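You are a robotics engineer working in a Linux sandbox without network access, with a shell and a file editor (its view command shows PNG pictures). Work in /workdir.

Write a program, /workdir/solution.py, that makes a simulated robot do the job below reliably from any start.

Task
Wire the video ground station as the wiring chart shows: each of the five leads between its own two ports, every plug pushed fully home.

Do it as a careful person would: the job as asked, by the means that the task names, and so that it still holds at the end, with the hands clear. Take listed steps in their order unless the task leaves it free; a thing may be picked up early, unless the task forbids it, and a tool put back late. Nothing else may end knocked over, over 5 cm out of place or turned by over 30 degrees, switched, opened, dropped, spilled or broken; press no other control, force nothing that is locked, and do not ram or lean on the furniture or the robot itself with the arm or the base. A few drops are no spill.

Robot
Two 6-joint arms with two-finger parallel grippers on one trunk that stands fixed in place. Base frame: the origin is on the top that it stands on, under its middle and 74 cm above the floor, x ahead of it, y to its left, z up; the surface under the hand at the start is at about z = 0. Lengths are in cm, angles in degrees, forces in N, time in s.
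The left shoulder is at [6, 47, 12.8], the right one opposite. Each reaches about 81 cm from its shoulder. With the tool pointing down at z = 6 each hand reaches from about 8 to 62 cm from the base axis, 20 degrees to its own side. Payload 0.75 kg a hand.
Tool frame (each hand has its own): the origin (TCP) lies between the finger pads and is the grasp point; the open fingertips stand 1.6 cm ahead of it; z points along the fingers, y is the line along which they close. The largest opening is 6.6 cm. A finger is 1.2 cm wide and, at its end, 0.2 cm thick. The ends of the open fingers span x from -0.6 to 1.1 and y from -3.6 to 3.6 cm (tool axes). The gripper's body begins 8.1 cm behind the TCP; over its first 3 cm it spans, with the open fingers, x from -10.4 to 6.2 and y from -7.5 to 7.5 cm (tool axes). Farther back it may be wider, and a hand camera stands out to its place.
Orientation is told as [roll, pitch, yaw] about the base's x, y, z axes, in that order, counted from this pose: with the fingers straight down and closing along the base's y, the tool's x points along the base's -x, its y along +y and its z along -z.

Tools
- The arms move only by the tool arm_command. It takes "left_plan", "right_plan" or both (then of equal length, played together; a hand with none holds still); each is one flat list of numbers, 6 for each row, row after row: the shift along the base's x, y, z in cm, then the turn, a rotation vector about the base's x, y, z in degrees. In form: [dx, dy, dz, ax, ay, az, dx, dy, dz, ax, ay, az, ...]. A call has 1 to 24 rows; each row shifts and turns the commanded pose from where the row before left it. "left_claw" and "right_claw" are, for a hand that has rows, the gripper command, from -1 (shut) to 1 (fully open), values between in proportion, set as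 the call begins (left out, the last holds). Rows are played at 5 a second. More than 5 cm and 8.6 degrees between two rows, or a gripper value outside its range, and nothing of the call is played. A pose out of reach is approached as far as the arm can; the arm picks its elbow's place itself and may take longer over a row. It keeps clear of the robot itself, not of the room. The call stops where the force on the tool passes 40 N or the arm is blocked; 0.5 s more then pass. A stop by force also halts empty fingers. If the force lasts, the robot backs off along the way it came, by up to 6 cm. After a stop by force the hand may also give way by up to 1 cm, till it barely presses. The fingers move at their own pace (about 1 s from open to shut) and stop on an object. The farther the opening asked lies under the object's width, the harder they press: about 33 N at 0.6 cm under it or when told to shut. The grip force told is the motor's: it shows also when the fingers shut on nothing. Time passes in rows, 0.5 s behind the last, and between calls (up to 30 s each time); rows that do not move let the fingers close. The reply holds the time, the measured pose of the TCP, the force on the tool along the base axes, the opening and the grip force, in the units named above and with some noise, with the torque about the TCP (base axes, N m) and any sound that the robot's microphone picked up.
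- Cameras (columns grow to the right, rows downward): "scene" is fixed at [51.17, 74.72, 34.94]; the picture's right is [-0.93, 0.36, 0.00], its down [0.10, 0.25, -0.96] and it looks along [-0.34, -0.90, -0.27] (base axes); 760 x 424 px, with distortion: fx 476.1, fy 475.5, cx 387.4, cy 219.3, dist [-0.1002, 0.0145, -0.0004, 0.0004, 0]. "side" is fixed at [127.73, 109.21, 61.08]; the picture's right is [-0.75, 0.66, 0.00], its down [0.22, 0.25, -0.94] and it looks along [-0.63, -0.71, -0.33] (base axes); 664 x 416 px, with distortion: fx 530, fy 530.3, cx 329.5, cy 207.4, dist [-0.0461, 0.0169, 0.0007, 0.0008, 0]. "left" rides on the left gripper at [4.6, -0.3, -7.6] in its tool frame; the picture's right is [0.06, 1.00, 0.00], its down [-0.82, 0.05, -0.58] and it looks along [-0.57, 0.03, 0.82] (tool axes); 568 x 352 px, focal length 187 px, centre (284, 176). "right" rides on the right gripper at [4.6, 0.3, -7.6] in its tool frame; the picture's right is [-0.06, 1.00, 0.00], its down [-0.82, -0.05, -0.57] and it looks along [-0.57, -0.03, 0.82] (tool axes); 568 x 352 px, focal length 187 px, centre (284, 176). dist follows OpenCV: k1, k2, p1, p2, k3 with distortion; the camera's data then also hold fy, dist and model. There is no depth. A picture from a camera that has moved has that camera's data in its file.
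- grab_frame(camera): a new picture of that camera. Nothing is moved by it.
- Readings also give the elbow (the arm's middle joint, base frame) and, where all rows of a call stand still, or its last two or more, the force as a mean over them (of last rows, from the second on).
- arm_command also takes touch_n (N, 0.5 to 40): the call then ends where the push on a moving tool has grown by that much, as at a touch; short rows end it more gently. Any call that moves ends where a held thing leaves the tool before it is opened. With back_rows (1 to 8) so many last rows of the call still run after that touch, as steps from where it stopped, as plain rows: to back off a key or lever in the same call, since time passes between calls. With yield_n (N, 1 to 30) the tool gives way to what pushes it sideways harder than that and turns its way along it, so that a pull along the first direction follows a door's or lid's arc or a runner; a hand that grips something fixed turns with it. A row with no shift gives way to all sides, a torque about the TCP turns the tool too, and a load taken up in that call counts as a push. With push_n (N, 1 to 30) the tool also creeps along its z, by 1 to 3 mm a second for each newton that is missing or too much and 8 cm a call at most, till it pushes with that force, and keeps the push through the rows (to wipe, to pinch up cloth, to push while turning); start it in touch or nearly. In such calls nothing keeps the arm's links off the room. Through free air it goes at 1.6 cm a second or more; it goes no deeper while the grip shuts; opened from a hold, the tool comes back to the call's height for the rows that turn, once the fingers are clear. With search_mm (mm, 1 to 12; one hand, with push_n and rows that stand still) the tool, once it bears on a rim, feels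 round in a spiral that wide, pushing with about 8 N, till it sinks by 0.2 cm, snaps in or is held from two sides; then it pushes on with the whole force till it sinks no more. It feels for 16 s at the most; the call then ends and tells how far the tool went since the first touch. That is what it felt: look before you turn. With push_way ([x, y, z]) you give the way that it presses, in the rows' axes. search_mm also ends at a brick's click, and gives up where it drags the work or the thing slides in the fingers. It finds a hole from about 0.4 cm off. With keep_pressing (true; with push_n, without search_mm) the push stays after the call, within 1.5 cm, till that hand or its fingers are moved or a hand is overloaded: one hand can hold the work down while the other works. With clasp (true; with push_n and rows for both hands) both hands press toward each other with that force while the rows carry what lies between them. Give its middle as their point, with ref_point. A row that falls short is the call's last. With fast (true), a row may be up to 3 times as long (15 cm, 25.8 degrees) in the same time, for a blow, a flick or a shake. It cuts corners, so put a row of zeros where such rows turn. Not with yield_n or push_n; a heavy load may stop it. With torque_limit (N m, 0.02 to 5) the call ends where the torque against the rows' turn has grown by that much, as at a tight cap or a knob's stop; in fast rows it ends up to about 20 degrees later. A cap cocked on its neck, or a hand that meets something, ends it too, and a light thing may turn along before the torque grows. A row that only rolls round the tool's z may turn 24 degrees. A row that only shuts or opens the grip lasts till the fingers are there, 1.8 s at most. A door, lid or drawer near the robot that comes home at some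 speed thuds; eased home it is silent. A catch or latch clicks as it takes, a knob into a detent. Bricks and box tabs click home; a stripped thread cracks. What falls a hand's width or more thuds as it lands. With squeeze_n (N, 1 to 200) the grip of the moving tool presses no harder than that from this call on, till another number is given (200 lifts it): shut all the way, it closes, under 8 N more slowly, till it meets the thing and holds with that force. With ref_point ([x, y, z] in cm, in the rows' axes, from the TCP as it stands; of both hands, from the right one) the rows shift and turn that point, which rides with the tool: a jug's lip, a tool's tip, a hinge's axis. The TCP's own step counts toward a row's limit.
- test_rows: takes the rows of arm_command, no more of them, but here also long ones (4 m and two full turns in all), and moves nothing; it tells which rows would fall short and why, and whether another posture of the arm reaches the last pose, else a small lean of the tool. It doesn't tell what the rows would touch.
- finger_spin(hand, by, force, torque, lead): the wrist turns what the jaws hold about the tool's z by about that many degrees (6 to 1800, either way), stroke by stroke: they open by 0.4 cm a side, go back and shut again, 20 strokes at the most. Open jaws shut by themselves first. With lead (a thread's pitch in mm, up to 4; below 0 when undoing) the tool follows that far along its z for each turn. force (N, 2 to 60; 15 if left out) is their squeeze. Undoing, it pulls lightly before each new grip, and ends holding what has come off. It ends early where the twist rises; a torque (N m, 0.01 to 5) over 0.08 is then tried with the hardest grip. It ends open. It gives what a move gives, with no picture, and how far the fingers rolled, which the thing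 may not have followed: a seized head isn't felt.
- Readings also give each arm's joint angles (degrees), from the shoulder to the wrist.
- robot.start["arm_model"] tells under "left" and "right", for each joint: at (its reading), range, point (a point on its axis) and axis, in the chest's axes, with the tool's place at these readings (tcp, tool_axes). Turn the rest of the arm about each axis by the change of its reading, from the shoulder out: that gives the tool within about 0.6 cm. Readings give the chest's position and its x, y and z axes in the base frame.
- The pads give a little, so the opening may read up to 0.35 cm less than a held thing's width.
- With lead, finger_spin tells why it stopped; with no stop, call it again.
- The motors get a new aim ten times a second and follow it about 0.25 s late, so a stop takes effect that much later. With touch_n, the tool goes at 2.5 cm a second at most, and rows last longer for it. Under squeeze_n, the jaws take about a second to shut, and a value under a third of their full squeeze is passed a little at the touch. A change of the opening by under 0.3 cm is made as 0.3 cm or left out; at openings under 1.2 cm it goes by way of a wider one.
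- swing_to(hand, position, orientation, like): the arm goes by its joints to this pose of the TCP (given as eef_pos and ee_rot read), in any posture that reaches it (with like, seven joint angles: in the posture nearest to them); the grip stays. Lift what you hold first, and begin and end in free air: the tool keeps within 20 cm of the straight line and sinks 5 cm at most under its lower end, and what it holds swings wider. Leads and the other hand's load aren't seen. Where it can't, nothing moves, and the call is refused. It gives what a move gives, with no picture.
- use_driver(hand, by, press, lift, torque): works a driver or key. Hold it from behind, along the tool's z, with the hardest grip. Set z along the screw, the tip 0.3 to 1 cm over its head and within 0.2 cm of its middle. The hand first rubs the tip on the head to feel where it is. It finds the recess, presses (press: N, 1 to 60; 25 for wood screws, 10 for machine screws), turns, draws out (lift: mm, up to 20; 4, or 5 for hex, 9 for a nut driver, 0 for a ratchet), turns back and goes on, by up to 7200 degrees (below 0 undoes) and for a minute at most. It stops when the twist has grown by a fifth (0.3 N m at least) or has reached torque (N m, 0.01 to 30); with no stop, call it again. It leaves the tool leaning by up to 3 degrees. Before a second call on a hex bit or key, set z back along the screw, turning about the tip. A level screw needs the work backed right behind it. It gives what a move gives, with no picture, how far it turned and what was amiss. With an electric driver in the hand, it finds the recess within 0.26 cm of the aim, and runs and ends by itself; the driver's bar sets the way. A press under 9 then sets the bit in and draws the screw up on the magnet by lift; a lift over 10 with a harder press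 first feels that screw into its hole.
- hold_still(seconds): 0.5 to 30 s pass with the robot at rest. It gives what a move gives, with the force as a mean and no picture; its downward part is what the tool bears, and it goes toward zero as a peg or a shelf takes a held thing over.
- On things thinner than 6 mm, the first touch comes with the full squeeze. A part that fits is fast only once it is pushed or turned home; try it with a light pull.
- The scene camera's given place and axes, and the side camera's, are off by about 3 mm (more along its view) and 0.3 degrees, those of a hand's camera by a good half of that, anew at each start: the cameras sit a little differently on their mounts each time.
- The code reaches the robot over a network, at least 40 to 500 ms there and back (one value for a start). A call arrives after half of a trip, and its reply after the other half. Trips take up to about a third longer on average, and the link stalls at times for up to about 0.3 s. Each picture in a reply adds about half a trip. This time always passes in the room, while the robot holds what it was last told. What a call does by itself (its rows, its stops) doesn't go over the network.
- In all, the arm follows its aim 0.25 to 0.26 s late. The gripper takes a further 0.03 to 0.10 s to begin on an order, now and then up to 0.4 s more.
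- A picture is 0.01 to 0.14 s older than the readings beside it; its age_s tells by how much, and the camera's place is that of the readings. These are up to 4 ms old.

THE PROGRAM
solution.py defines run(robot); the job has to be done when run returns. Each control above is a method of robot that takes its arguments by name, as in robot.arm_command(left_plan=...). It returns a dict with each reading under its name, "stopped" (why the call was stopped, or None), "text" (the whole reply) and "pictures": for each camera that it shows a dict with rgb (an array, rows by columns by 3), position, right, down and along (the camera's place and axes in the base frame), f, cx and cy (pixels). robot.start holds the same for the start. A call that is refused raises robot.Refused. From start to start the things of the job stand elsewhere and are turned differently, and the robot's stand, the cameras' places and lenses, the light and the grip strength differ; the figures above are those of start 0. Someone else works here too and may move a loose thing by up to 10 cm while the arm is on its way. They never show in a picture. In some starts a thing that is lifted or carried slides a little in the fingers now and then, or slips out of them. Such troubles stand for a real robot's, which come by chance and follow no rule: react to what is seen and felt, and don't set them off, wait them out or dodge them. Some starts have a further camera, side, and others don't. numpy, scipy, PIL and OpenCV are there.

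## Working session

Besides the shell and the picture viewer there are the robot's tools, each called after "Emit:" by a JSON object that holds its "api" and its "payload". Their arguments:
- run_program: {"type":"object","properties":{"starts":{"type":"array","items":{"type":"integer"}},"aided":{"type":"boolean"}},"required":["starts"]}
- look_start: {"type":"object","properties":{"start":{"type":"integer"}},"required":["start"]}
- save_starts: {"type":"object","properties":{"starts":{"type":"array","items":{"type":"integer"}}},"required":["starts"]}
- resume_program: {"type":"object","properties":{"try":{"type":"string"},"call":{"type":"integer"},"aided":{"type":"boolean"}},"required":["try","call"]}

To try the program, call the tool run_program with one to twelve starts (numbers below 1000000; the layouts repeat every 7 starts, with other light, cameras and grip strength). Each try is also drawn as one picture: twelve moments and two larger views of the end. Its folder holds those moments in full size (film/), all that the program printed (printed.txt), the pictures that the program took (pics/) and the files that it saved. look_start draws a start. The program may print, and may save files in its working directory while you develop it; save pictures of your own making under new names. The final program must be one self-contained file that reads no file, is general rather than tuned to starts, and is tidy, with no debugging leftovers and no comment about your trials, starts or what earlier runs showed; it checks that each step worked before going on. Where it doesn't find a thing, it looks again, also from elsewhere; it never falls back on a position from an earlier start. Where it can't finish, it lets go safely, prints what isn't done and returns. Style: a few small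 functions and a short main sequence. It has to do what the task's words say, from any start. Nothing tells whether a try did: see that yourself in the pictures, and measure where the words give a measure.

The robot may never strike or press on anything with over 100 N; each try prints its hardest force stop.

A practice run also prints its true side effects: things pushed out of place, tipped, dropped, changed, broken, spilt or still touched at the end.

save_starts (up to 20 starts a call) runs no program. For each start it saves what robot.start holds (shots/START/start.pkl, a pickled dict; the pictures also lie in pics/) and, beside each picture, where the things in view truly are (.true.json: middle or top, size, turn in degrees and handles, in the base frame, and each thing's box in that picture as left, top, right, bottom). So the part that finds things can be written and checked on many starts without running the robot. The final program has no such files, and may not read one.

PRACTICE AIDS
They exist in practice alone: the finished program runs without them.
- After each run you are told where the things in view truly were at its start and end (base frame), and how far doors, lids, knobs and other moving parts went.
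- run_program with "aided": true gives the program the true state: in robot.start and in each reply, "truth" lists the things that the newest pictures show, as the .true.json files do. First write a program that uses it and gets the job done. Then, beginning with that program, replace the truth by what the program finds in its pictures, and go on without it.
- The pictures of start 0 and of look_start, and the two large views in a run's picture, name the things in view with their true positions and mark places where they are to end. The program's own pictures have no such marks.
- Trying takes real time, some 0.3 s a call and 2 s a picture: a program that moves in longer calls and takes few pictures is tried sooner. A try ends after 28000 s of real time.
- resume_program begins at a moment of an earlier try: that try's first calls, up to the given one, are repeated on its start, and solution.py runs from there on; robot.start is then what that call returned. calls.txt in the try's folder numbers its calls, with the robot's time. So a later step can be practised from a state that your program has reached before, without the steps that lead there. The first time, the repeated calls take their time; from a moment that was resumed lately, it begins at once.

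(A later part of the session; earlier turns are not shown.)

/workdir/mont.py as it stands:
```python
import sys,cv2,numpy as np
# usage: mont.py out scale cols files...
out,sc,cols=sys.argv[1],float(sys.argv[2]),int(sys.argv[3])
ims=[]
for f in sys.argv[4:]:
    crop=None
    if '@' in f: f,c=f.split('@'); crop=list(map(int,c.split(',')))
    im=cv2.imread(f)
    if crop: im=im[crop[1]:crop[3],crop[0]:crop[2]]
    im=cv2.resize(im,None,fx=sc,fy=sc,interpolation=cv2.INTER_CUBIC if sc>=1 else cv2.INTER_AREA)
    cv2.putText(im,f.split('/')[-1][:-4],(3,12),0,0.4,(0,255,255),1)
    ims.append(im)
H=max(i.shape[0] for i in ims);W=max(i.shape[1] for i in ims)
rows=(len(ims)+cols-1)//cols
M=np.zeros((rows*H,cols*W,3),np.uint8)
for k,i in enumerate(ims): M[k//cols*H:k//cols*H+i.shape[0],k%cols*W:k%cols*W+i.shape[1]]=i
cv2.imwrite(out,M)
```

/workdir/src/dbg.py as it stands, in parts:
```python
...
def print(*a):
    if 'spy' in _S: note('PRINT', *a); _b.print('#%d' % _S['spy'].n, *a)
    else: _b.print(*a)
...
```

View /workdir/runs/024_start22/film.png

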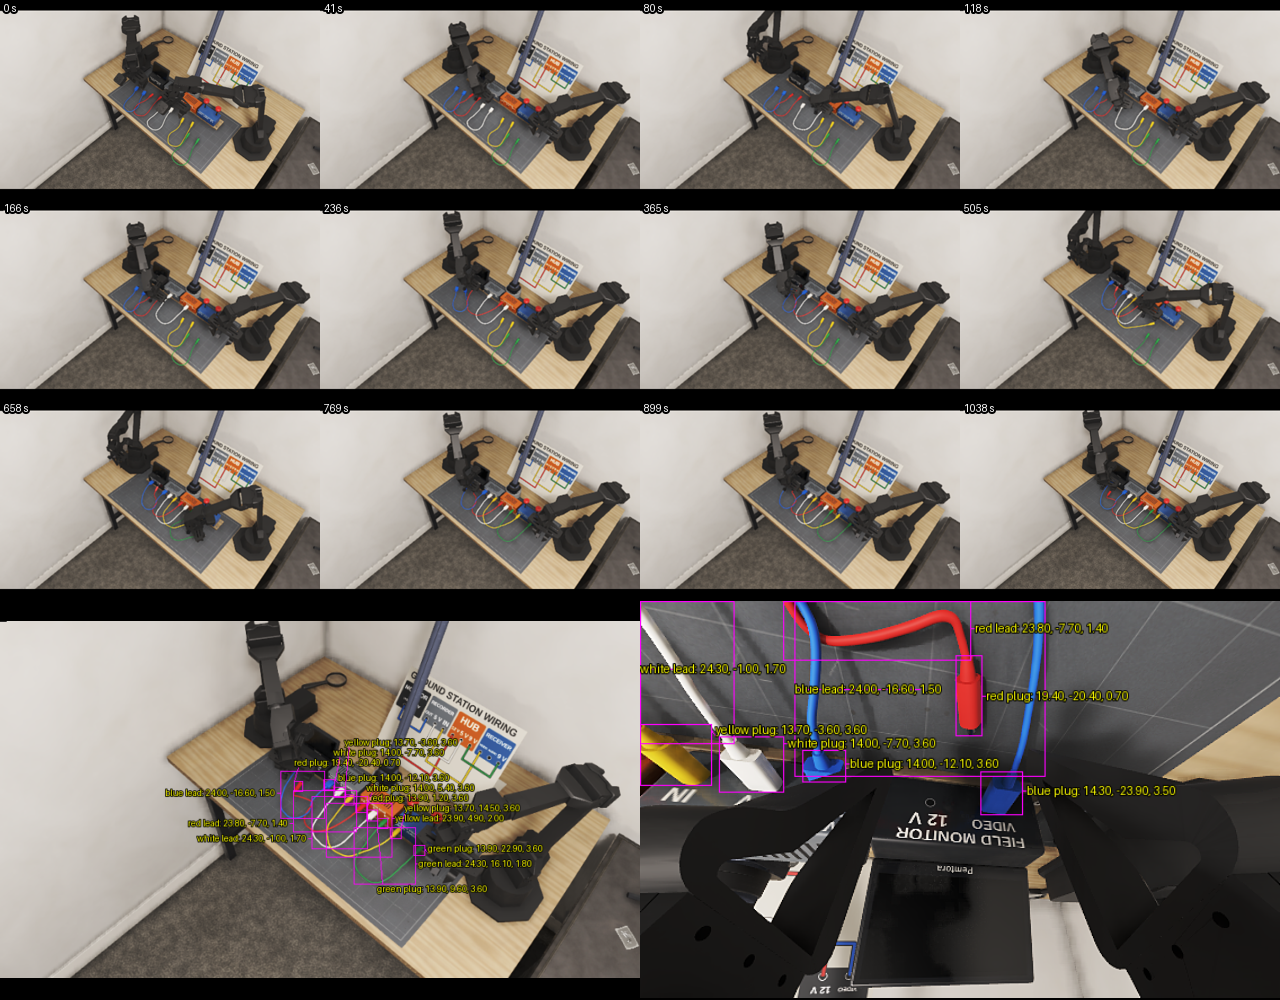

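```bash
cd /workdir && grep -nE "^(leaned|PRINT|HOLD|JOB|at_port|REFUSED|held|find_tip)|stopped" runs/024_start22/notes.txt | cut -c1-180 | tail -n +91; python - <<'E'
import pickle,numpy as np
L=pickle.load(open('runs/024_start22/log.pkl','rb'))
last=None
for i,(n,k,r) in enumerate(L):
    T=[t for t in r.get('truth') or [] if t['name'] in('red plug','blue plug') and t['centre'][1]<-15]
    s=sorted((t['name'][:3],tuple(t['centre']),t['yaw']) for t in T)
    if i>195 and s and s!=last and i<600: print(i+1,r.get('t'),s); last=s
E
```

```text
868:find_tip [0.93 0.93 0.93 0.92 0.93] [0.02 0.01 0.05] [-0.   -1.17  0.03] [15.51 23.81  3.54] hd 180.0 pitch -0.1 TRUE d=[-0.07 -0.02  0.04] yaw 180.0 pitch 0
882:leaned [ 1.01 -0.13  0.06] [18.8 -3.4 -3.8] 17.00 True None
888:at_port receiver 9 V 0.97 [ 0.03 -0.    0.01] [13.95 23.9   3.61] hd 180.5 pitch -0.6 TRUE d=[-0.03 -0.03  0.01] yaw 180.0 pitch 0
891:at_port receiver 9 V 0.99 [ 0.03 -0.01  0.01] [13.96 23.9   3.61] hd 180.2 pitch -0.6 TRUE d=[-0.03 -0.02  0.01] yaw 180.0 pitch 0
894:at_port receiver VIDEO 0.89 [0.01 0.01 0.03] [13.97 15.49  3.63] hd 180.0 pitch -1.3 TRUE d=[-0.01 -0.04  0.03] yaw 180.0 pitch 0
897:at_port hub 9 V 0.73 [ 0.05  0.   -0.  ] [13.93 10.59  3.59] hd 180.6 pitch 0.4 TRUE d=[-0.05 -0.04 -0.01] yaw 180.0 pitch 0
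900:at_port hub 5 V 1.00 [-0.06  0.02  0.04] [14.04  6.37  3.64] hd 179.8 pitch -1.2 TRUE d=[ 0.01 -0.06  0.04] yaw 180.0 pitch -1
903:at_port hub 12 V 0.84 [-0.    0.    0.03] [13.99  2.19  3.63] hd 180.2 pitch -0.7 TRUE d=[ 0.01 -0.04  0.03] yaw 180.0 pitch 0
907:at_port recorder IN 0.89 [ 0.02 -0.02  0.02] [13.96 -2.59  3.61] hd 180.3 pitch -0.7 TRUE d=[-0.02 -0.02  0.01] yaw 180.0 pitch 0
910:at_port recorder 5 V 1.00 [ 0.01 -0.03  0.02] [13.98 -6.68  3.61] hd 180.1 pitch -0.3 TRUE d=[-0.06 -0.    0.01] yaw 180.0 pitch 0
913:at_port recorder OUT 0.99 [0.   0.01 0.02] [ 13.98 -11.12   3.62] hd 180.4 pitch -0.2 TRUE d=[-0.05 -0.04  0.02] yaw 180.0 pitch 0
916:at_port monitor 12 V 0.35 [-0.82 -0.16  0.  ] [ 14.8  -17.75   3.6 ] hd 180.0 pitch -0.1 TRUE d=[ 0.32 -0.17  1.4 ] yaw 141.0 pitch -36
919:at_port monitor VIDEO 0.85 [0.02 0.02 0.03] [ 13.97 -22.93   3.63] hd 180.0 pitch -0.1 TRUE d=[ 0.03 -0.05  0.03] yaw 180.0 pitch 0
920:JOB red monitor 12 V [ 14.8  -17.75   3.6 ] hd 180.0 pitch -0.1 TRUE d=[ 0.32 -0.17  1.4 ] yaw 141.0 pitch -36
922:HOLD right Hold(swerve=0, tilt=30) True
945:PRINT red lead, monitor 12 V: the plug is not where it was seen
948:at_port monitor 12 V 0.32 [-0.62 -0.13  0.  ] [ 14.6  -17.78   3.6 ] hd 178.8 pitch -0.0 TRUE d=[ 0.12 -0.21  1.4 ] yaw 145.0 pitch -35
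951:at_port monitor 12 V 0.55 [-0.88 -0.09 -0.  ] [ 14.86 -17.82   3.6 ] hd 181.2 pitch -0.0 TRUE d=[ 0.38 -0.25  1.4 ] yaw 145.0 pitch -35
952:JOB red monitor 12 V [ 14.86 -17.82   3.6 ] hd 181.2 pitch -0.0 TRUE d=[ 0.38 -0.25  1.4 ] yaw 145.0 pitch -35
954:HOLD right Hold(swerve=0, tilt=30) True
975:PRINT red lead, monitor 12 V: the fingers did not close on the plug alone
978:at_port monitor 12 V 0.01 [0.44 0.04 0.  ] [ 13.54 -17.95   3.6 ] hd 180.2 pitch -0.1 TRUE d=[-1.14  1.33  2.9 ] yaw 209.0 pitch 0
981:at_port monitor 12 V -0.04 [0.5  0.03 0.  ] [ 13.49 -17.93   3.6 ] hd 180.1 pitch -0.1 TRUE d=[-1.19  1.34  2.9 ] yaw 209.0 pitch 0
986:JOB red monitor 12 V [ 14.61 -19.4    0.67] hd 210.4 pitch -0.0 TRUE d=[-0.08 -0.13 -0.03] yaw 209.0 pitch 0
992:HOLD right Hold(swerve=-30, tilt=30) True
1012:held [ 15.28 -19.81   0.99] hd 178.7 pitch 4.6 TRUE d=[ 0.3  -0.04  0.29] yaw 179.0 pitch 0
1015:find_tip [0.75 0.75 0.75 0.75 0.75] [ 0.08 -0.02  0.01] [ 0.   -1.53 -0.24] [ 17.45 -18.02   3.46] hd 181.6 pitch -0.4 TRUE d=[ 0.36 -0.05  0.26] yaw 177.0 pitch -5
1028:find_tip [0.68 0.66 0.67 0.67 0.67] [ 0.   -0.01  0.06] [ 0.01 -1.21  0.  ] [ 15.49 -17.93   3.66] hd 180.0 pitch 0.1 TRUE d=[ 0.4  -0.05  0.26] yaw 176.0 pitch -4
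1036:leaned [ 0.1  -0.03  0.11] [14.1  5.8 -1.4] 10.00 False None
1042:leaned [-0.58  0.13  0.08] [ 1.7  2.7 -2.5] -6 False None
1045:find_tip [0.71 0.69 0.7  0.7  0.7 ] [-0.01 -0.02  0.05] [-0.   -0.66 -0.24] [ 15.58 -18.09   3.69] hd 178.4 pitch 0.5 TRUE d=[ 0.4  -0.12  0.29] yaw 175.0 pitch -4
1050:find_tip [0.67 0.67 0.67 0.67 0.67] [ 0.01 -0.01  0.02] [-0.   -0.52 -0.01] [ 15.62 -17.89   3.57] hd 180.0 pitch -0.2 TRUE d=[ 0.34 -0.11  0.27] yaw 176.0 pitch -5
1058:leaned [ 0.07 -0.02  0.07] [15.1  5.9 -1.8] 10.00 False None
1066:leaned [-0.84  0.28  0.03] [-1.4 -0.1 -3.1] -9 False None
1069:find_tip [0.66 0.66 0.65 0.65 0.66] [ 0.07 -0.01  0.05] [-0.   -2.63 -0.1 ] [ 15.71 -18.29   3.67] hd 177.8 pitch 0.5 TRUE d=[ 0.33 -0.12  0.27] yaw 173.0 pitch -5
1074:find_tip [0.69 0.69 0.68 0.7  0.7 ] [ 0.03 -0.02  0.05] [-0.01 -1.69 -0.17] [ 15.65 -17.95   3.68] hd 180.1 pitch -0.3 TRUE d=[ 0.37 -0.08  0.28] yaw 175.0 pitch -6
1082:leaned [ 0.1  -0.02 -0.  ] [15.   7.3 -5.4] 10.00 False None
1090:leaned [-0.83  0.26 -0.05] [-0.7  0.3 -2.2] -9 False None
1093:find_tip [0.67 0.67 0.67 0.68 0.68] [ 0.03 -0.01  0.03] [ 0.   -1.57 -0.08] [ 15.71 -18.23   3.76] hd 178.0 pitch 1.3 TRUE d=[ 0.33 -0.06  0.36] yaw 175.0 pitch -4
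1098:find_tip [0.65 0.65 0.66 0.66 0.66] [ 0.04 -0.01  0.02] [ 0.   -1.5  -0.04] [ 15.68 -17.89   3.46] hd 180.3 pitch 0.1 TRUE d=[ 0.3  -0.01  0.26] yaw 176.0 pitch -5
1106:leaned [ 0.02 -0.    0.14] [15.6  5.   0. ] 10.00 False None
1114:leaned [-0.97  0.3   0.14] [ 1.1  1.7 -2.7] -9 False None
1125:PRINT red lead, monitor 12 V: the plug does not go in
1128:at_port monitor 12 V 0.00 [0. 0. 0.] [ 13.98 -17.91   3.6 ] hd 180.0 pitch -0.0 TRUE d=[-5.4   1.67  2.9 ] yaw 198.0 pitch 0
1131:at_port monitor 12 V 0.00 [0. 0. 0.] [ 13.98 -17.91   3.6 ] hd 180.0 pitch -0.0 TRUE d=[-5.4   1.67  2.9 ] yaw 198.0 pitch 0
1136:JOB red monitor 12 V [ 19.24 -19.59   0.67] hd 197.8 pitch -0.0 TRUE d=[-0.14 -0.01 -0.03] yaw 198.0 pitch 0
1142:HOLD right Hold(swerve=0, tilt=30) True
1162:held [ 19.86 -19.25   1.18] hd 196.7 pitch 6.4 TRUE d=[0.58 0.12 0.48] yaw 197.0 pitch 0
1165:find_tip [0.74 0.74 0.73 0.72 0.74] [ 0.09 -0.   -0.01] [ 0.   -0.47 -0.01] [ 18.   -17.89   3.76] hd 180.7 pitch -0.4 TRUE d=[ 0.72 -0.02  0.46] yaw 172.0 pitch -7
1172:find_tip [0.71 0.72 0.73 0.72 0.72] [ 0.19 -0.03  0.13] [ 0.01 -4.92 -0.37] [ 15.56 -17.94   3.61] hd 179.7 pitch 0.1 TRUE d=[ 0.68 -0.07  0.41] yaw 168.0 pitch -9
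1182:leaned [-0.19 -0.13  0.09] [12.9  2.3 -4. ] 10.00 False None
1190:leaned [-1.41  0.03  0.07] [ 0.5  1.4 -2.5] -9 False None
1193:find_tip [0.73 0.72 0.72 0.73 0.73] [0.1  0.   0.22] [ 0.01 -5.83  0.14] [ 16.42 -18.17   3.74] hd 177.8 pitch 6.8 TRUE d=[ 0.64 -0.09  0.44] yaw 172.0 pitch -6
1200:find_tip [0.68 0.69 0.68 0.68 0.69] [0.12 0.01 0.25] [ 0.01 -6.84  0.18] [ 15.62 -17.9    3.7 ] hd 179.7 pitch 5.9 TRUE d=[ 0.64 -0.02  0.5 ] yaw 173.0 pitch -7
1208:leaned [-0.13 -0.01  0.15] [13.1  1.4 -4.6] 10.00 False None
1216:leaned [-1.25  0.36  0.1 ] [ 1.2  1.2 -2.6] -9 False None
1219:find_tip [0.7  0.71 0.7  0.7  0.71] [ 0.14 -0.    0.25] [ 0.01 -7.3   0.06] [ 16.28 -18.43   3.76] hd 177.4 pitch 6.4 TRUE d=[ 0.6  -0.06  0.46] yaw 171.0 pitch -7
1224:find_tip [0.68 0.69 0.68 0.68 0.69] [0.07 0.01 0.24] [ 0.01 -6.47  0.16] [ 15.76 -17.96   3.7 ] hd 180.0 pitch 7.3 TRUE d=[ 0.58 -0.09  0.5 ] yaw 175.0 pitch -6
1236:leaned [-0.15 -0.02 -0.  ] [13.6  3.2 -3.9] 10.00 False None
1242:leaned [-0.72  0.07  0.01] [ 2.8  3.4 -1.7] -6 False None
1245:find_tip [0.69 0.7  0.7  0.71 0.7 ] [ 0.16 -0.    0.27] [ 0.02 -8.36  0.14] [ 15.74 -18.07   3.85] hd 177.8 pitch 6.8 TRUE d=[ 0.56 -0.1   0.45] yaw 171.0 pitch -7
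1252:find_tip [0.7  0.69 0.7  0.7  0.7 ] [0.16 0.   0.2 ] [ 0.01 -7.42  0.2 ] [ 15.64 -17.97   3.55] hd 179.7 pitch 8.3 TRUE d=[ 0.56 -0.1   0.55] yaw 176.0 pitch -5
1264:leaned [-0.09 -0.02  0.11] [15.3  4.6 -2.8] 10.00 False None
1270:leaned [-0.74  0.24  0.1 ] [ 1.7  2.4 -2.4] -6 False None
1279:PRINT red lead, monitor 12 V: the plug does not go in
1282:at_port monitor 12 V 0.00 [0. 0. 0.] [ 13.98 -17.91   3.6 ] hd 180.0 pitch -0.0 TRUE d=[-5.5   1.57  2.9 ] yaw 199.0 pitch 0
1285:at_port monitor 12 V 0.00 [0. 0. 0.] [ 13.98 -17.91   3.6 ] hd 180.0 pitch -0.0 TRUE d=[-5.5   1.57  2.9 ] yaw 199.0 pitch 0
1290:JOB red monitor 12 V [ 19.41 -19.57   0.67] hd 199.0 pitch -0.0 TRUE d=[-0.07 -0.1  -0.03] yaw 199.0 pitch 0
1296:HOLD right Hold(swerve=0, tilt=30) True
1316:held [ 20.14 -19.28   1.22] hd 198.3 pitch 6.7 TRUE d=[0.66 0.09 0.52] yaw 198.0 pitch 0
1319:find_tip [0.73 0.73 0.73 0.72 0.73] [ 0.19 -0.   -0.03] [ 0.01 -1.77 -0.02] [ 18.06 -17.81   3.87] hd 180.8 pitch -0.5 TRUE d=[ 0.68 -0.03  0.47] yaw 171.0 pitch -8
1326:find_tip [0.67 0.67 0.67 0.66 0.67] [ 0.18 -0.02 -0.02] [ 0.01 -1.91 -0.16] [ 15.69 -17.93   3.71] hd 179.6 pitch 2.1 TRUE d=[ 0.71 -0.05  0.51] yaw 173.0 pitch -5
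1334:leaned [-0.16 -0.    0.04] [15.7  5.  -1.1] 10.00 False None
1342:leaned [-1.25  0.23 -0.1 ] [-0.1  1.2 -2.1] -9 False None
1345:find_tip [0.7  0.71 0.69 0.69 0.71] [ 0.08 -0.02  0.08] [-0.01 -2.33 -0.42] [ 16.4  -18.26   3.66] hd 177.4 pitch 3.5 TRUE d=[ 0.72 -0.08  0.46] yaw 169.0 pitch -6
1359:find_tip [0.67 0.67 0.68 0.67 0.67] [ 0.06 -0.01  0.15] [ 0.01 -3.7  -0.14] [ 15.47 -17.84   3.68] hd 179.8 pitch -0.1 TRUE d=[ 0.69 -0.07  0.38] yaw 164.0 pitch -12
1367:leaned [-0.42 -0.02 -0.05] [ 7.9  7.6 -4. ] 0.00 False None
1371:leaned [-0.47 -0.02 -0.06] [ 2.9  6.2 -4.2] -3 False None
1374:find_tip [0.65 0.64 0.65 0.65 0.66] [ 0.11 -0.04  0.41] [ 0.01 -9.7  -0.43] [ 15.46 -18.03   3.54] hd 178.5 pitch 4.4 TRUE d=[ 0.68 -0.05  0.44] yaw 161.0 pitch -12
1383:PRINT red lead, monitor 12 V: the plug has shifted in the fingers
1386:at_port monitor 12 V 0.00 [0. 0. 0.] [ 13.98 -17.91   3.6 ] hd 180.0 pitch -0.0 TRUE d=[-5.5   1.47  2.9 ] yaw 197.0 pitch 0
1389:at_port monitor 12 V 0.00 [0. 0. 0.] [ 13.98 -17.91   3.6 ] hd 180.0 pitch -0.0 TRUE d=[-5.5   1.47  2.9 ] yaw 197.0 pitch 0
1394:JOB red monitor 12 V [ 19.39 -19.46   0.67] hd 196.6 pitch -0.0 TRUE d=[-0.09 -0.08 -0.03] yaw 197.0 pitch 0
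1396:PRINT call cap
197 263.7 [('blu', (19.4, -24.0, 0.6), 142.0), ('blu', (22.5, -28.9, 0.6), 128.0), ('red', (13.9, -18.9, 3.6), 90.0)]
202 268.4 [('blu', (19.2, -23.8, 0.6), 128.0), ('blu', (22.5, -28.9, 0.6), 128.0), ('red', (13.9, -18.9, 3.6), 90.0)]
204 272.4 [('blu', (22.5, -28.8, 0.6), 135.0), ('red', (13.9, -18.9, 3.6), 90.0)]
206 275.4 [('blu', (22.5, -28.8, 0.6), 137.0), ('red', (13.9, -18.9, 3.6), 90.0)]
207 277.9 [('blu', (22.5, -28.8, 0.6), 138.0), ('red', (13.9, -18.9, 3.6), 90.0)]
209 279.5 [('blu', (22.5, -28.7, 0.6), 141.0), ('red', (13.9, -18.9, 3.6), 90.0)]
212 283.2 [('blu', (22.5, -28.7, 0.6), 142.0), ('red', (13.9, -18.9, 3.6), 90.0)]
213 284.5 [('blu', (22.5, -28.7, 0.6), 145.0), ('red', (13.9, -18.9, 3.6), 90.0)]
240 310.8 [('blu', (23.1, -28.2, 0.6), 117.0), ('red', (13.9, -18.9, 3.6), 90.0)]
242 314.2 [('blu', (18.1, -24.1, 3.8), 90.0), ('red', (13.9, -18.9, 3.6), 90.0)]
244 317.3 [('blu', (15.5, -24.0, 3.2), 89.0), ('red', (13.9, -18.9, 3.6), 90.0)]
245 319.7 [('blu', (15.5, -23.9, 3.7), 90.0), ('red', (13.9, -18.9, 3.6), 90.0)]
247 321.3 [('blu', (14.8, -24.0, 3.8), 89.0), ('red', (13.9, -18.9, 3.6), 90.0)]
249 323.8 [('blu', (14.6, -24.0, 3.7), 89.0), ('red', (13.9, -18.9, 3.6), 90.0)]
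251 325.8 [('blu', (14.6, -24.0, 3.7), 88.0), ('red', (13.9, -18.9, 3.6), 90.0)]
252 326.8 [('blu', (14.5, -24.0, 3.7), 87.0), ('red', (13.9, -18.9, 3.6), 90.0)]
253 328.3 [('blu', (14.4, -24.0, 3.7), 87.0), ('red', (13.9, -18.9, 3.6), 90.0)]
257 333.9 [('blu', (14.3, -24.0, 3.7), 87.0), ('red', (13.9, -18.9, 3.6), 90.0)]
259 336.6 [('blu', (14.3, -24.0, 3.7), 88.0), ('red', (13.9, -18.9, 3.6), 90.0)]
265 343.2 [('blu', (14.8, -23.7, 3.7), 87.0), ('red', (13.9, -18.9, 3.6), 90.0)]
266 344.5 [('blu', (15.1, -21.7, 0.6), 113.0), ('red', (13.9, -18.9, 3.6), 90.0)]
279 359.8 [('blu', (15.1, -21.7, 0.6), 113.0), ('red', (13.9, -18.9, 3.5), 90.0)]
281 361.1 [('blu', (15.1, -21.7, 0.6), 113.0), ('red', (14.1, -18.8, 2.7), 85.0)]
282 None [('blu', (15.1, -21.7, 0.6), 113.0), ('red', (14.1, -18.8, 2.7), 84.0)]
283 363.1 [('blu', (15.1, -21.7, 0.6), 113.0), ('red', (14.2, -18.3, 2.0), -33.0)]
284 363.9 [('blu', (15.1, -21.7, 0.6), 113.0), ('red', (14.2, -18.3, 2.0), -34.0)]
285 364.7 [('blu', (15.1, -21.7, 0.6), 113.0), ('red', (14.2, -18.3, 2.0), -35.0)]
287 366.8 [('blu', (14.9, -21.3, 0.6), 112.0), ('red', (14.2, -18.4, 2.1), -22.0)]
289 368.0 [('blu', (16.1, -21.8, 0.7), 112.0), ('red', (14.4, -18.6, 2.2), 51.0)]
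290 370.6 [('blu', (22.0, -23.7, 3.3), 91.0), ('red', (14.4, -18.6, 2.2), 51.0)]
291 372.2 [('blu', (21.8, -23.8, 1.4), 91.0), ('red', (14.4, -18.6, 2.2), 51.0)]
292 373.1 [('blu', (21.8, -23.8, 1.2), 90.0), ('red', (14.4, -18.6, 2.2), 51.0)]
293 373.9 [('blu', (21.8, -23.8, 1.1), 90.0), ('red', (14.4, -18.6, 2.2), 51.0)]
294 374.7 [('blu', (21.8, -23.9, 1.0), 90.0), ('red', (14.4, -18.6, 2.2), 51.0)]
295 375.6 [('blu', (21.8, -23.9, 0.9), 90.0), ('red', (14.4, -18.6, 2.2), 51.0)]
296 376.4 [('blu', (21.8, -23.9, 0.7), 90.0), ('red', (14.4, -18.6, 2.2), 51.0)]
297 377.2 [('blu', (21.8, -23.9, 0.6), 90.0), ('red', (14.4, -18.6, 2.2), 51.0)]
300 380.1 [('blu', (21.5, -23.6, 0.6), 119.0), ('red', (14.4, -18.6, 2.2), 51.0)]
301 381.7 [('blu', (21.3, -24.1, 0.6), 124.0), ('red', (14.4, -18.6, 2.2), 51.0)]
324 404.4 [('blu', (21.2, -23.8, 0.6), 124.0), ('red', (14.4, -18.6, 2.2), 51.0)]
326 407.9 [('blu', (18.0, -23.9, 3.8), 91.0), ('red', (14.4, -18.6, 2.2), 51.0)]
328 410.7 [('blu', (15.6, -24.0, 3.3), 90.0), ('red', (14.4, -18.6, 2.2), 51.0)]
329 413.1 [('blu', (15.5, -23.9, 3.5), 90.0), ('red', (14.4, -18.6, 2.2), 51.0)]
330 415.5 [('blu', (15.3, -23.9, 3.6), 91.0), ('red', (14.4, -18.6, 2.2), 51.0)]
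332 417.2 [('blu', (14.8, -24.0, 3.6), 90.0), ('red', (14.4, -18.6, 2.2), 51.0)]
334 419.6 [('blu', (14.6, -23.9, 3.6), 90.0), ('red', (14.4, -18.6, 2.2), 51.0)]
335 420.6 [('blu', (14.4, -23.9, 3.6), 90.0), ('red', (14.4, -18.6, 2.2), 51.0)]
336 421.6 [('blu', (13.9, -23.9, 3.6), 90.0), ('red', (14.4, -18.6, 2.2), 51.0)]
591 727.1 [('blu', (13.9, -23.9, 3.6), 90.0), ('red', (14.4, -18.6, 2.2), 29.0)]
593 728.7 [('blu', (13.9, -23.9, 3.6), 90.0), ('red', (14.4, -18.6, 2.2), 55.0)]
```

```bash
cd /workdir && sed -n '1136,1165p' runs/024_start22/notes.txt | cut -c1-200; sed -n '398,442p' runs/024_start22/notes.txt | cut -c1-200; cat pic.py
```

```text
JOB red monitor 12 V [ 19.24 -19.59   0.67] hd 197.8 pitch -0.0 TRUE d=[-0.14 -0.01 -0.03] yaw 198.0 pitch 0
  #706 t=858 r 6x [-2.35 -5.14 -5.07 -0.47  5.15 14.52] p=[19.2, -19.83, 6.46] r=[0.9, -16.2, -161.3] F=[2.7, 4.2, -0.1] o=6.57 w=-145.4 
look 707 (1463, 2224) tcp [ 19.23 -19.05   7.16] twist [ 0.9   3.52 -4.58] off [0.03 0.78 0.7 ]
cand [ 19.24 -19.59   0.67] 198.45 [0.72, 0.52]
refit 0.95 [ 19.68 -19.46   1.48] hd 197.7 pitch 10.6 TRUE d=[0.29 0.12 0.78] yaw 198.0 pitch 0
test right [ 19.93 -19.38   2.73] 197.75 every row is in reach
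HOLD right Hold(swerve=0, tilt=30) True
  #709 t=860 r 2x [0. 0. 0. 0. 0. 0.] p=[19.21, -19.84, 6.43] r=[0.8, -16.1, -161.0] F=[2.4, 3.7, 0.9] o=2.44 w=-145.7 
  #710 t=861 r 3x [ 0.69 -0.32 -0.9  -4.08 10.05  3.21] p=[19.78, -20.29, 5.59] r=[1.1, -27.0, -158.3] F=[-3.4, -3.8, -1.3] o=2.44 w=-153.2 
look 711 (1381, 2087) tcp [ 19.89 -19.35   6.4 ] twist [ 0.88  3.31 -4.48] off [0.11 0.94 0.81]
refit 0.94 [ 19.81 -19.42   1.4 ] hd 197.5 pitch 8.0 TRUE d=[0.42 0.16 0.7 ] yaw 198.0 pitch 0
  #712 t=863 r 2x [ 0.17  0.02 -2.04 -0.98 -0.12 -0.22] p=[20.06, -20.07, 3.78] r=[1.9, -27.1, -159.0] F=[1.8, 2.0, 1.9] o=2.44 w=-153.2 
look 713 (1318, 2003) tcp [ 20.2  -19.14   4.58] twist [ 0.87  3.22 -4.71] off [0.14 0.93 0.8 ]
refit 0.95 [ 19.9  -19.4    1.34] hd 197.7 pitch 7.4 TRUE d=[0.52 0.18 0.64] yaw 198.0 pitch 0
  #714 t=864 r 4x [-0.05 -0.17 -1.48 -0.24  0.07  0.47] p=[20.13, -20.21, 2.31] r=[2.1, -27.2, -158.7] F=[0.9, 1.1, 3.3] o=2.44 w=-154.0 
  #715 t=865 r 1x [-0.06 -0.02 -0.13  0.    0.    0.  ] p=[20.1, -20.26, 2.27] r=[2.1, -27.2, -158.7] F=[0.5, 0.7, 2.8] o=2.44 w=-154.1 
  #716 t=866 r 1x [-0.04  0.01 -0.13  0.    0.    0.  ] p=[20.12, -20.24, 2.03] r=[2.2, -27.3, -158.7] F=[0.0, -0.4, 2.2] o=2.44 w=-154.1 
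  #717 t=867 r 1x [-0.05 -0.   -0.13  0.    0.    0.  ] p=[20.1, -20.23, 1.96] r=[2.2, -27.1, -158.7] F=[0.7, 1.2, 2.6] o=2.44 w=-154.1 
  #718 t=868 r 1x [ 0.    0.   -0.13  0.    0.    0.  ] p=[20.09, -20.24, 1.78] r=[2.2, -27.1, -158.7] F=[1.2, 0.7, 2.8] o=2.44 w=-154.1 
  #719 t=869 r 1x [ 0.    0.   -0.13  0.    0.    0.  ] p=[20.12, -20.25, 1.7] r=[2.2, -27.1, -158.7] F=[1.0, 1.1, 3.1] o=2.44 w=-154.2 
  #720 t=869 r 1x [ 0.    0.   -0.13  0.    0.    0.  ] p=[20.08, -20.27, 1.52] r=[2.2, -27.1, -158.7] F=[0.9, 1.1, 3.0] o=2.44 w=-154.3 
  #721 t=870 r 1x [ 0.    0.   -0.13  0.    0.    0.  ] p=[20.07, -20.29, 1.43] r=[2.2, -27.1, -158.7] F=[1.0, 1.0, 2.6] o=2.44 w=-154.3 
bottom [ 0.06 -0.05 -0.37  0.01 -0.16 -0.02]
  #722 t=871 r 2x [0. 0. 0. 0. 0. 0.] p=[20.05, -20.24, 1.38] r=[1.9, -27.1, -158.5] F=[3.4, 2.7, 5.4] o=1.25 w=-154.6 
look 723 (754, 1353) tcp [ 20.18 -19.28   2.16] twist [ 0.8   3.09 -4.97] off [0.13 0.96 0.78]
refit 0.70 [ 19.86 -19.25   1.18] hd 196.7 pitch 6.4 TRUE d=[0.58 0.12 0.48] yaw 197.0 pitch 0
held [ 19.86 -19.25   1.18] hd 196.7 pitch 6.4 TRUE d=[0.58 0.12 0.48] yaw 197.0 pitch 0
  #724 t=874 r 10x [ -1.79   1.25   2.38  -1.12   6.33 -16.68] p=[18.13, -19.06, 3.74] r=[1.9, -33.3, -175.1] F=[1.2, 0.6, 2.5] o=1.25 w=-144.1 
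look 725 (1233, 2064) tcp [ 18.41 -18.     4.7 ] twist [ 0.79  3.35 -4.54] off [0.28 1.06 0.96]
find_tip [0.74 0.74 0.73 0.72 0.74] [ 0.09 -0.   -0.01] [ 0.   -0.47 -0.01] [ 18.   -17.89   3.76] hd 180.7 pitch -0.4 TRUE d=[ 0.72 -0.02  0.46] yaw 172.0 pitch -7
find_tip [0.79 0.79 0.79 0.79 0.79] [ 0.01 -0.    0.08] [-0.36 -1.75 -0.02] [ 15.46 -22.94   3.64] hd 179.9 pitch 0.2 TRUE d=[-0.08 -0.06 -0.06] yaw 180.0 pitch 0
miss [ 0.07 -0.03  0.04] [ 0.14 -0.23 -0.09]
  #247 t=321 r 3x [-0.82 -0.01 -0.   -0.    0.   -0.  ] p=[14.17, -24.24, 4.25] r=[1.0, -26.2, -178.5] F=[5.6, 4.1, -1.9] o=1.98 w=-140.0 
lean [0.12 0.14 0.11] [ 0.04  0.12 -0.19] [ 5.6  4.1 -1.9] [ 0. -0. -0.]
  #248 t=323 r 3x [-0.66  0.03 -0.03 -0.29  0.75  0.73] p=[14.17, -24.23, 4.25] r=[1.1, -26.1, -178.8] F=[9.8, 3.7, -2.6] o=1.98 w=-139.7 
lean [0.12 0.12 0.11] [ 0.15  0.21 -0.44] [ 9.8  3.7 -2.6] [ 5.  -1.  -1.5]
  #249 t=324 r 3x [-0.66  0.01 -0.03 -0.3   0.75  0.73] p=[14.03, -24.17, 4.2] r=[1.1, -26.0, -178.6] F=[13.8, 4.2, -8.0] o=1.98 w=-139.6 
lean [0.26 0.07 0.05] [ 0.15  0.31 -0.24] [13.8  4.2 -8. ] [10. -2. -3.]
  #250 t=325 r 2x [-0.53 -0.   -0.02 -0.25  0.59  0.59] p=[14.01, -24.15, 4.19] r=[1.2, -26.0, -178.9] F=[17.1, 5.6, -6.8] o=1.98 w=-139.2 
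lean [0.28 0.04 0.04] [ 0.25  0.3  -0.49] [17.1  5.6 -6.8] [14.  -2.8 -4.2]
  #251 t=326 r 2x [-0.41 -0.01 -0.01 -0.19  0.44  0.44] p=[13.98, -24.15, 4.19] r=[1.1, -26.1, -178.7] F=[18.1, 3.1, -5.1] o=1.95 w=-139.4 
lean [0.31 0.04 0.05] [ 0.15  0.21 -0.34] [18.1  3.1 -5.1] [17.  -3.4 -5.1]
  #252 t=327 r 2x [-0.43 -0.01 -0.01 -0.2   0.44  0.44] p=[13.85, -24.12, 4.19] r=[1.6, -26.2, -179.4] F=[20.1, 3.2, -8.7] o=1.95 w=-138.7 
lean [0.44 0.01 0.05] [ 0.62  0.07 -0.79] [20.1  3.2 -8.7] [20. -4. -6.]
  #253 t=328 r 4x [-0.26  1.35  0.31  2.43 -0.59 -0.47] p=[13.79, -24.11, 4.19] r=[1.5, -26.1, -179.0] F=[22.5, -11.7, 1.1] o=1.95 w=-138.8 
lean [0.5  0.01 0.04] [ 0.51  0.18 -0.44] [ 22.5 -11.7   1.1] [ 21. -18.  -6.]
  #254 t=330 r 4x [-0.07 -1.38 -0.31 -2.54  0.75  0.63] p=[13.75, -24.11, 4.21] r=[1.5, -26.2, -179.0] F=[24.9, 2.4, -3.2] o=1.95 w=-138.8 
lean [0.54 0.01 0.07] [ 0.51  0.09 -0.44] [24.9  2.4 -3.2] [21. -4. -6.]
  #255 t=331 r 4x [-0.02  1.26  0.1   2.25 -0.85 -0.58] p=[13.75, -24.11, 4.19] r=[1.4, -26.1, -178.9] F=[23.3, -10.8, 5.2] o=1.95 w=-138.9 
lean [0.54 0.01 0.04] [ 0.42  0.19 -0.39] [ 23.3 -10.8   5.2] [ 21. -18. -11.]
  #256 t=332 r 4x [-0.01 -1.38 -0.3  -2.53  0.76  0.64] p=[13.73, -24.11, 4.18] r=[1.3, -26.0, -179.0] F=[27.4, 5.6, 1.7] o=1.95 w=-138.9 
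lean [0.56 0.   0.03] [ 0.35  0.29 -0.54] [27.4  5.6  1.7] [ 21.  -4. -11.]
  #257 t=334 r 4x [-0.03  1.59  0.68  3.03 -0.58 -0.74] p=[13.74, -24.11, 4.17] r=[1.3, -26.0, -179.0] F=[20.7, -13.9, -8.5] o=1.95 w=-138.8 
lean [0.55 0.   0.02] [ 0.35  0.29 -0.54] [ 20.7 -13.9  -8.5] [ 21. -18.  -2.]
  #258 t=335 r 4x [-0.01 -1.38 -0.31 -2.54  0.74  0.63] p=[13.7, -24.11, 4.18] r=[1.3, -26.1, -178.9] F=[25.2, 5.3, -11.4] o=1.95 w=-138.9 
lean [0.59 0.01 0.03] [ 0.33  0.2  -0.44] [ 25.2   5.3 -11.4] [21. -4. -2.]
  #259 t=337 r 2x [-1.82 -0.21 -0.17 -1.14  1.91  2.08] p=[13.66, -24.15, 4.19] r=[1.2, -26.0, -178.4] F=[-1.0, -1.5, 0.0] o=1.95 w=-139.2 ['stopped in row 2 (right hand): the force on the tool passed
lean [0.63 0.06 0.04] [0.22 0.31 0.01] [-1.  -1.5  0. ] [ 35.  -7. -10.]
leaned [0.63 0.06 0.04] [-1.  -1.5  0. ] 35.00 False stopped in row 2 (right hand): the force on the tool passed its limit at 40 N (the readings are from after the stop); the commanded pose is now the
  #260 t=338 r 2x [ 0.4   0.02 -0.    0.23 -0.5  -0.45] p=[13.66, -24.15, 4.19] r=[1.1, -26.0, -178.3] F=[-3.6, -2.3, 2.8] o=1.95 w=-139.3 
lean [0.63 0.06 0.04] [0.13 0.32 0.06] [-3.6 -2.3  2.8] [-3  0  0]
  #261 t=339 r 2x [ 0.4   0.01 -0.    0.22 -0.5  -0.45] p=[13.67, -24.16, 4.19] r=[1.2, -26.0, -178.3] F=[-6.3, -3.8, 4.2] o=1.95 w=-139.3 
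lean [0.62 0.07 0.04] [0.22 0.31 0.11] [-6.3 -3.8  4.2] [-6  0  0]
  #262 t=340 r 2x [ 0.41  0.01 -0.    0.22 -0.5  -0.45] p=[13.67, -24.17, 4.19] r=[1.2, -26.0, -178.3] F=[-8.7, -3.8, 5.4] o=1.95 w=-139.3 
lean [0.62 0.08 0.04] [0.22 0.31 0.11] [-8.7 -3.8  5.4] [-9  0  0]
  #263 t=341 r 2x [ 0.41  0.    0.    0.21 -0.5  -0.45] p=[13.67, -24.18, 4.19] r=[1.2, -26.0, -178.4] F=[-13.8, -6.3, 6.7] o=1.95 w=-139.2 
lean [0.62 0.09 0.04] [0.22 0.31 0.01] [-13.8  -6.3   6.7] [-12   0   0]
  #264 t=342 r 2x [ 0.41 -0.    0.    0.21 -0.51 -0.45] p=[13.68, -24.19, 4.19] r=[1.3, -25.9, -178.4] F=[-15.8, -4.3, 3.6] o=1.95 w=-139.1 
lean [0.6  0.1  0.04] [0.31 0.41 0.06] [-15.8  -4.3   3.6] [-15   0   0]
leaned [0.6  0.1  0.04] [-15.8  -4.3   3.6] -15 False None
  #265 t=343 r 3x [-2.01 -0.09  0.01 -1.19  2.41  2.29] p=[14.13, -23.91, 4.23] r=[0.5, -25.3, -178.8] F=[4.0, 3.0, -0.6] o=1.95 w=-139.2 
  #266 t=344 r 2x [0. 0. 0. 0. 0. 0.] p=[13.87, -23.98, 4.25] r=[1.0, -25.7, -178.6] F=[-1.8, -0.8, 0.2] o=3.17 w=-139.0 
  #267 t=346 r 5x [0.5 0.  4.  0.  0.  0. ] p=[13.92, -24.2, 7.74] r=[2.1, -26.5, -178.7] F=[-0.2, 0.2, -3.4] o=3.17 w=-136.2 
  #268 t=348 r 4x [ 1.42  0.26 -0.48  0.93 -4.98  2.51] p=[15.49, -24.12, 7.33] r=[1.5, -21.9, -176.5] F=[-0.4, -0.8, -2.5] o=3.17 w=-136.9 
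look 269 (857, 1703) tcp [ 15.49 -23.17   8.13] twist [ 1.06  3.48 -4.56] off [-0.    0.95  0.8 ]
import pickle,glob,sys,re
def picmap(run):
    L=pickle.load(open(run+'/log.pkl','rb'))
    fs=[f for f in sorted(glob.glob(run+'/pics/*.png'),key=lambda f:int(f.split('/')[-1].split('_')[0])) if not f.split('/')[-1].startswith('000')]
    ns=[i+1 for i,l in enumerate(L) if l[0]=='grab_frame']
    return dict(zip(ns,fs))
if __name__=='__main__':
    # pic.py run scale cols crop|- n...
    import subprocess,os
    run,sc,cols,crop=sys.argv[1:5]; m=picmap('runs/'+run)
    if os.path.exists('v/a.png'): os.remove('v/a.png')
    subprocess.run(['python','mont.py','v/a.png',sc,cols]+[m[int(n)]+('' if crop=='-' else '@'+crop) for n in sys.argv[5:]])
```

```bash
cd /workdir && python pic.py 024_start22 1.4 2 - 707 713 723 725 278 246 2>&1 | tail -2
```

```text
                                                           ~^^^^^^^^
KeyError: 278
```

View /workdir/v/a.png

```text
The path /workdir/v/a.png does not exist. Please provide a valid path.
```

```bash
cd /workdir && sed -n '443,487p' runs/024_start22/notes.txt | cut -c1-170 | grep -v "^cand"; python pic.py 024_start22 1.3 2 - 707 713 723 725 246 286 2>&1 | tail -2
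```

```text
at_port monitor VIDEO -0.00 [-0.94  0.   -0.  ] [ 14.93 -22.91   3.59] hd 179.9 pitch 0.2 TRUE d=[-0.2  -2.23  2.99] yaw 203.0 pitch 0
  #270 t=349 r 4x [ 1.5  -0.74  1.47  0.23 -0.35  0.46] p=[16.95, -24.76, 8.72] r=[0.8, -21.3, -175.4] F=[-0.1, -0.5, -4.5] o=3.17 w=-139.3 
look 271 (854, 1586) tcp [ 16.96 -23.83   9.49] twist [ 1.2   3.53 -4.35] off [0.01 0.93 0.77]
at_port monitor VIDEO -0.01 [-0.99  0.   -0.  ] [ 14.97 -22.91   3.59] hd 180.0 pitch 0.1 TRUE d=[-0.16 -2.23  2.99] yaw 203.0 pitch 0
  #272 t=351 r 2x [0. 0. 0. 0. 0. 0.] p=[16.97, -24.74, 8.76] r=[0.7, -21.2, -175.3] F=[0.1, -0.5, -3.1] o=6.57 w=-139.4 
  #273 t=353 r 6x [ 4.61 -2.19  2.47 -0.66 -9.68 -0.66] p=[21.45, -26.75, 11.14] r=[2.3, -11.9, -176.4] F=[-0.3, 0.9, -4.0] o=6.57 w=-138.7 
look 274 (1354, 2045) tcp [ 21.33 -25.93  11.7 ] twist [ 1.76  3.54 -4.2 ] off [-0.12  0.82  0.56]
JOB blue monitor VIDEO [ 15.03 -20.71   0.6 ] hd 203.9 pitch 0.0 TRUE d=[-0.1  -0.01  0.  ] yaw 203.0 pitch 0
  #275 t=356 r 7x [-4.74  5.23 -4.7  -0.24  4.64 15.02] p=[17.09, -21.54, 7.18] r=[0.9, -15.6, -161.1] F=[1.0, -0.4, 3.7] o=6.57 w=-143.9 
look 276 (1282, 1922) tcp [ 17.08 -20.76   7.86] twist [ 0.9   3.57 -4.55] off [-0.01  0.78  0.68]
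refit 0.97 [ 15.   -20.72   0.53] hd 203.4 pitch -2.6 TRUE d=[-0.14 -0.02 -0.08] yaw 203.0 pitch 0
test right [ 15.66 -20.44   1.91] 203.16 every row is in reach
HOLD right Hold(swerve=0, tilt=45) False
  #278 t=358 r 2x [0. 0. 0. 0. 0. 0.] p=[17.07, -21.49, 7.12] r=[0.7, -15.6, -161.1] F=[1.5, 0.9, 1.7] o=3.17 w=-143.9 
  #279 t=360 r 8x [-1.4   0.27 -2.39 -9.62 24.47  8.76] p=[15.63, -21.11, 4.79] r=[-0.8, -41.6, -151.0] F=[0.7, 0.3, 5.3] o=3.14 w=-159.5 
look 280 (851, 1125) tcp [ 15.87 -20.01   5.72] twist [ 0.37  2.99 -4.47] off [0.24 1.1  0.93]
refit 0.97 [ 15.13 -20.68   0.68] hd 203.2 pitch -0.3 TRUE d=[-0.01  0.01  0.08] yaw 203.0 pitch 0
  #281 t=361 r 2x [-0.19 -0.44 -2.11 -2.41 -0.09 -0.74] p=[15.78, -21.42, 3.23] r=[0.6, -42.7, -153.1] F=[4.9, 0.3, 14.6] o=3.1 w=-159.4 
look 282 (986, 1302) tcp [ 16.01 -20.27   4.12] twist [ 0.3   2.88 -4.57] off [0.23 1.15 0.89]
refit 0.97 [ 15.14 -20.68   0.66] hd 203.0 pitch 0.5 TRUE d=[0.   0.02 0.06] yaw 203.0 pitch 0
  #283 t=363 r 5x [-0.32 -0.17 -1.71 -0.9  -0.57  0.22] p=[15.46, -21.77, 1.02] r=[3.5, -42.5, -155.1] F=[2.2, -0.3, 6.5] o=3.14 w=-158.4 ['heard: pop']
  #284 t=364 r 1x [ 0.    0.   -0.13  0.    0.    0.  ] p=[15.46, -21.77, 1.01] r=[3.5, -42.5, -155.0] F=[4.2, 0.4, 9.8] o=3.14 w=-158.4 
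  #285 t=365 r 1x [ 0.    0.   -0.13  0.    0.    0.  ] p=[15.46, -21.76, 1.01] r=[3.2, -42.5, -154.8] F=[4.1, -1.1, 13.3] o=3.1 w=-158.6 
  #286 t=366 r 1x [0.  0.  0.1 0.  0.  0. ] p=[15.46, -21.76, 1.0] r=[3.2, -42.5, -154.7] F=[4.7, -1.6, 13.1] o=3.1 w=-158.7 
bottom [ 0.   -0.17 -0.02 -0.8  -0.32  0.01]
  #287 t=367 r 2x [0. 0. 0. 0. 0. 0.] p=[15.29, -21.49, 0.97] r=[2.4, -42.6, -154.7] F=[0.6, 1.2, 10.2] o=1.98 w=-158.8 
look 288 (808, 1313) tcp [ 15.5  -20.29   1.88] twist [ 0.23  2.87 -4.79] off [0.21 1.2  0.91]
refit 0.86 [ 14.98 -20.35   0.64] hd 201.5 pitch -0.3 TRUE d=[ 0.04 -0.06  0.03] yaw 202.0 pitch 0
held [ 14.92 -20.37   0.61] hd 201.5 pitch -0.3 TRUE d=[-0.01 -0.07  0.01] yaw 202.0 pitch 0
  #289 t=368 r 1x [1.5 0.  0.5 0.  0.  0. ] p=[16.43, -21.95, 1.09] r=[3.7, -42.9, -155.3] F=[-3.5, -4.6, 1.4] o=1.95 w=-159.0 
  #290 t=371 r 10x [  5.5   -2.3    2.38   1.02  -0.47 -21.83] p=[22.19, -23.98, 3.68] r=[2.9, -41.7, -176.1] F=[-0.1, 0.3, 3.1] o=1.95 w=-153.5 
  #291 t=372 r 5x [-0.26 -0.27 -1.91  1.36  0.24 -0.47] p=[21.9, -24.19, 1.73] r=[0.8, -41.9, -174.9] F=[1.3, 0.5, 2.2] o=1.95 w=-156.3 
  #292 t=373 r 1x [ 0.02 -0.03 -0.13  0.    0.    0.  ] p=[21.89, -24.18, 1.64] r=[0.8, -42.0, -174.9] F=[0.9, 0.7, 2.0] o=1.95 w=-156.4 
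  #293 t=374 r 1x [ 0.02 -0.03 -0.13  0.    0.    0.  ] p=[21.95, -24.23, 1.49] r=[0.8, -42.0, -175.0] F=[0.6, 1.2, 2.2] o=1.95 w=-156.5 
  #294 t=375 r 1x [-0.01 -0.01 -0.13  0.    0.    0.  ] p=[21.89, -24.28, 1.36] r=[0.8, -41.9, -175.0] F=[1.4, 0.4, 2.4] o=1.95 w=-156.6 
  #295 t=376 r 1x [ 0.    0.   -0.13  0.    0.    0.  ] p=[21.88, -24.28, 1.23] r=[0.9, -42.0, -175.0] F=[-0.1, 1.5, 1.7] o=1.95 w=-156.7 
  #296 t=376 r 1x [ 0.    0.   -0.13  0.    0.    0.  ] p=[21.92, -24.27, 1.13] r=[0.8, -42.0, -175.0] F=[0.4, 1.2, 3.0] o=1.95 w=-156.7 
  #297 t=377 r 1x [ 0.    0.   -0.13  0.    0.    0.  ] p=[21.91, -24.27, 1.0] r=[0.8, -42.0, -175.1] F=[1.8, 0.7, 5.0] o=1.95 w=-156.8 
  #298 t=378 r 1x [ 0.    0.   -0.13  0.    0.    0.  ] p=[21.92, -24.28, 1.0] r=[0.8, -42.0, -175.1] F=[0.2, -1.7, 8.8] o=1.95 w=-156.8 
  #299 t=379 r 1x [0.  0.  0.1 0.  0.  0. ] p=[21.92, -24.28, 1.0] r=[0.8, -42.1, -175.2] F=[0.5, -1.3, 7.9] o=1.95 w=-156.8 
  #300 t=380 r 2x [0. 0. 0. 0. 0. 0.] p=[21.9, -24.06, 1.01] r=[0.1, -42.1, -175.2] F=[1.1, 2.7, 5.0] o=3.14 w=-156.9 
  #301 t=382 r 5x [0.5 0.  4.  0.  0.  0. ] p=[22.0, -24.51, 4.13] r=[1.7, -43.0, -175.6] F=[-0.4, -0.6, -4.7] o=3.17 w=-154.8 
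PRINT blue lead, monitor VIDEO: the plug needs another hold
                                                           ~^^^^^^^^
KeyError: 286
```

```bash
cd /workdir && python pic.py 024_start22 1.3 2 - 707 713 723 725 246 282 2>&1 | tail -2
```

```text
(no output)
```

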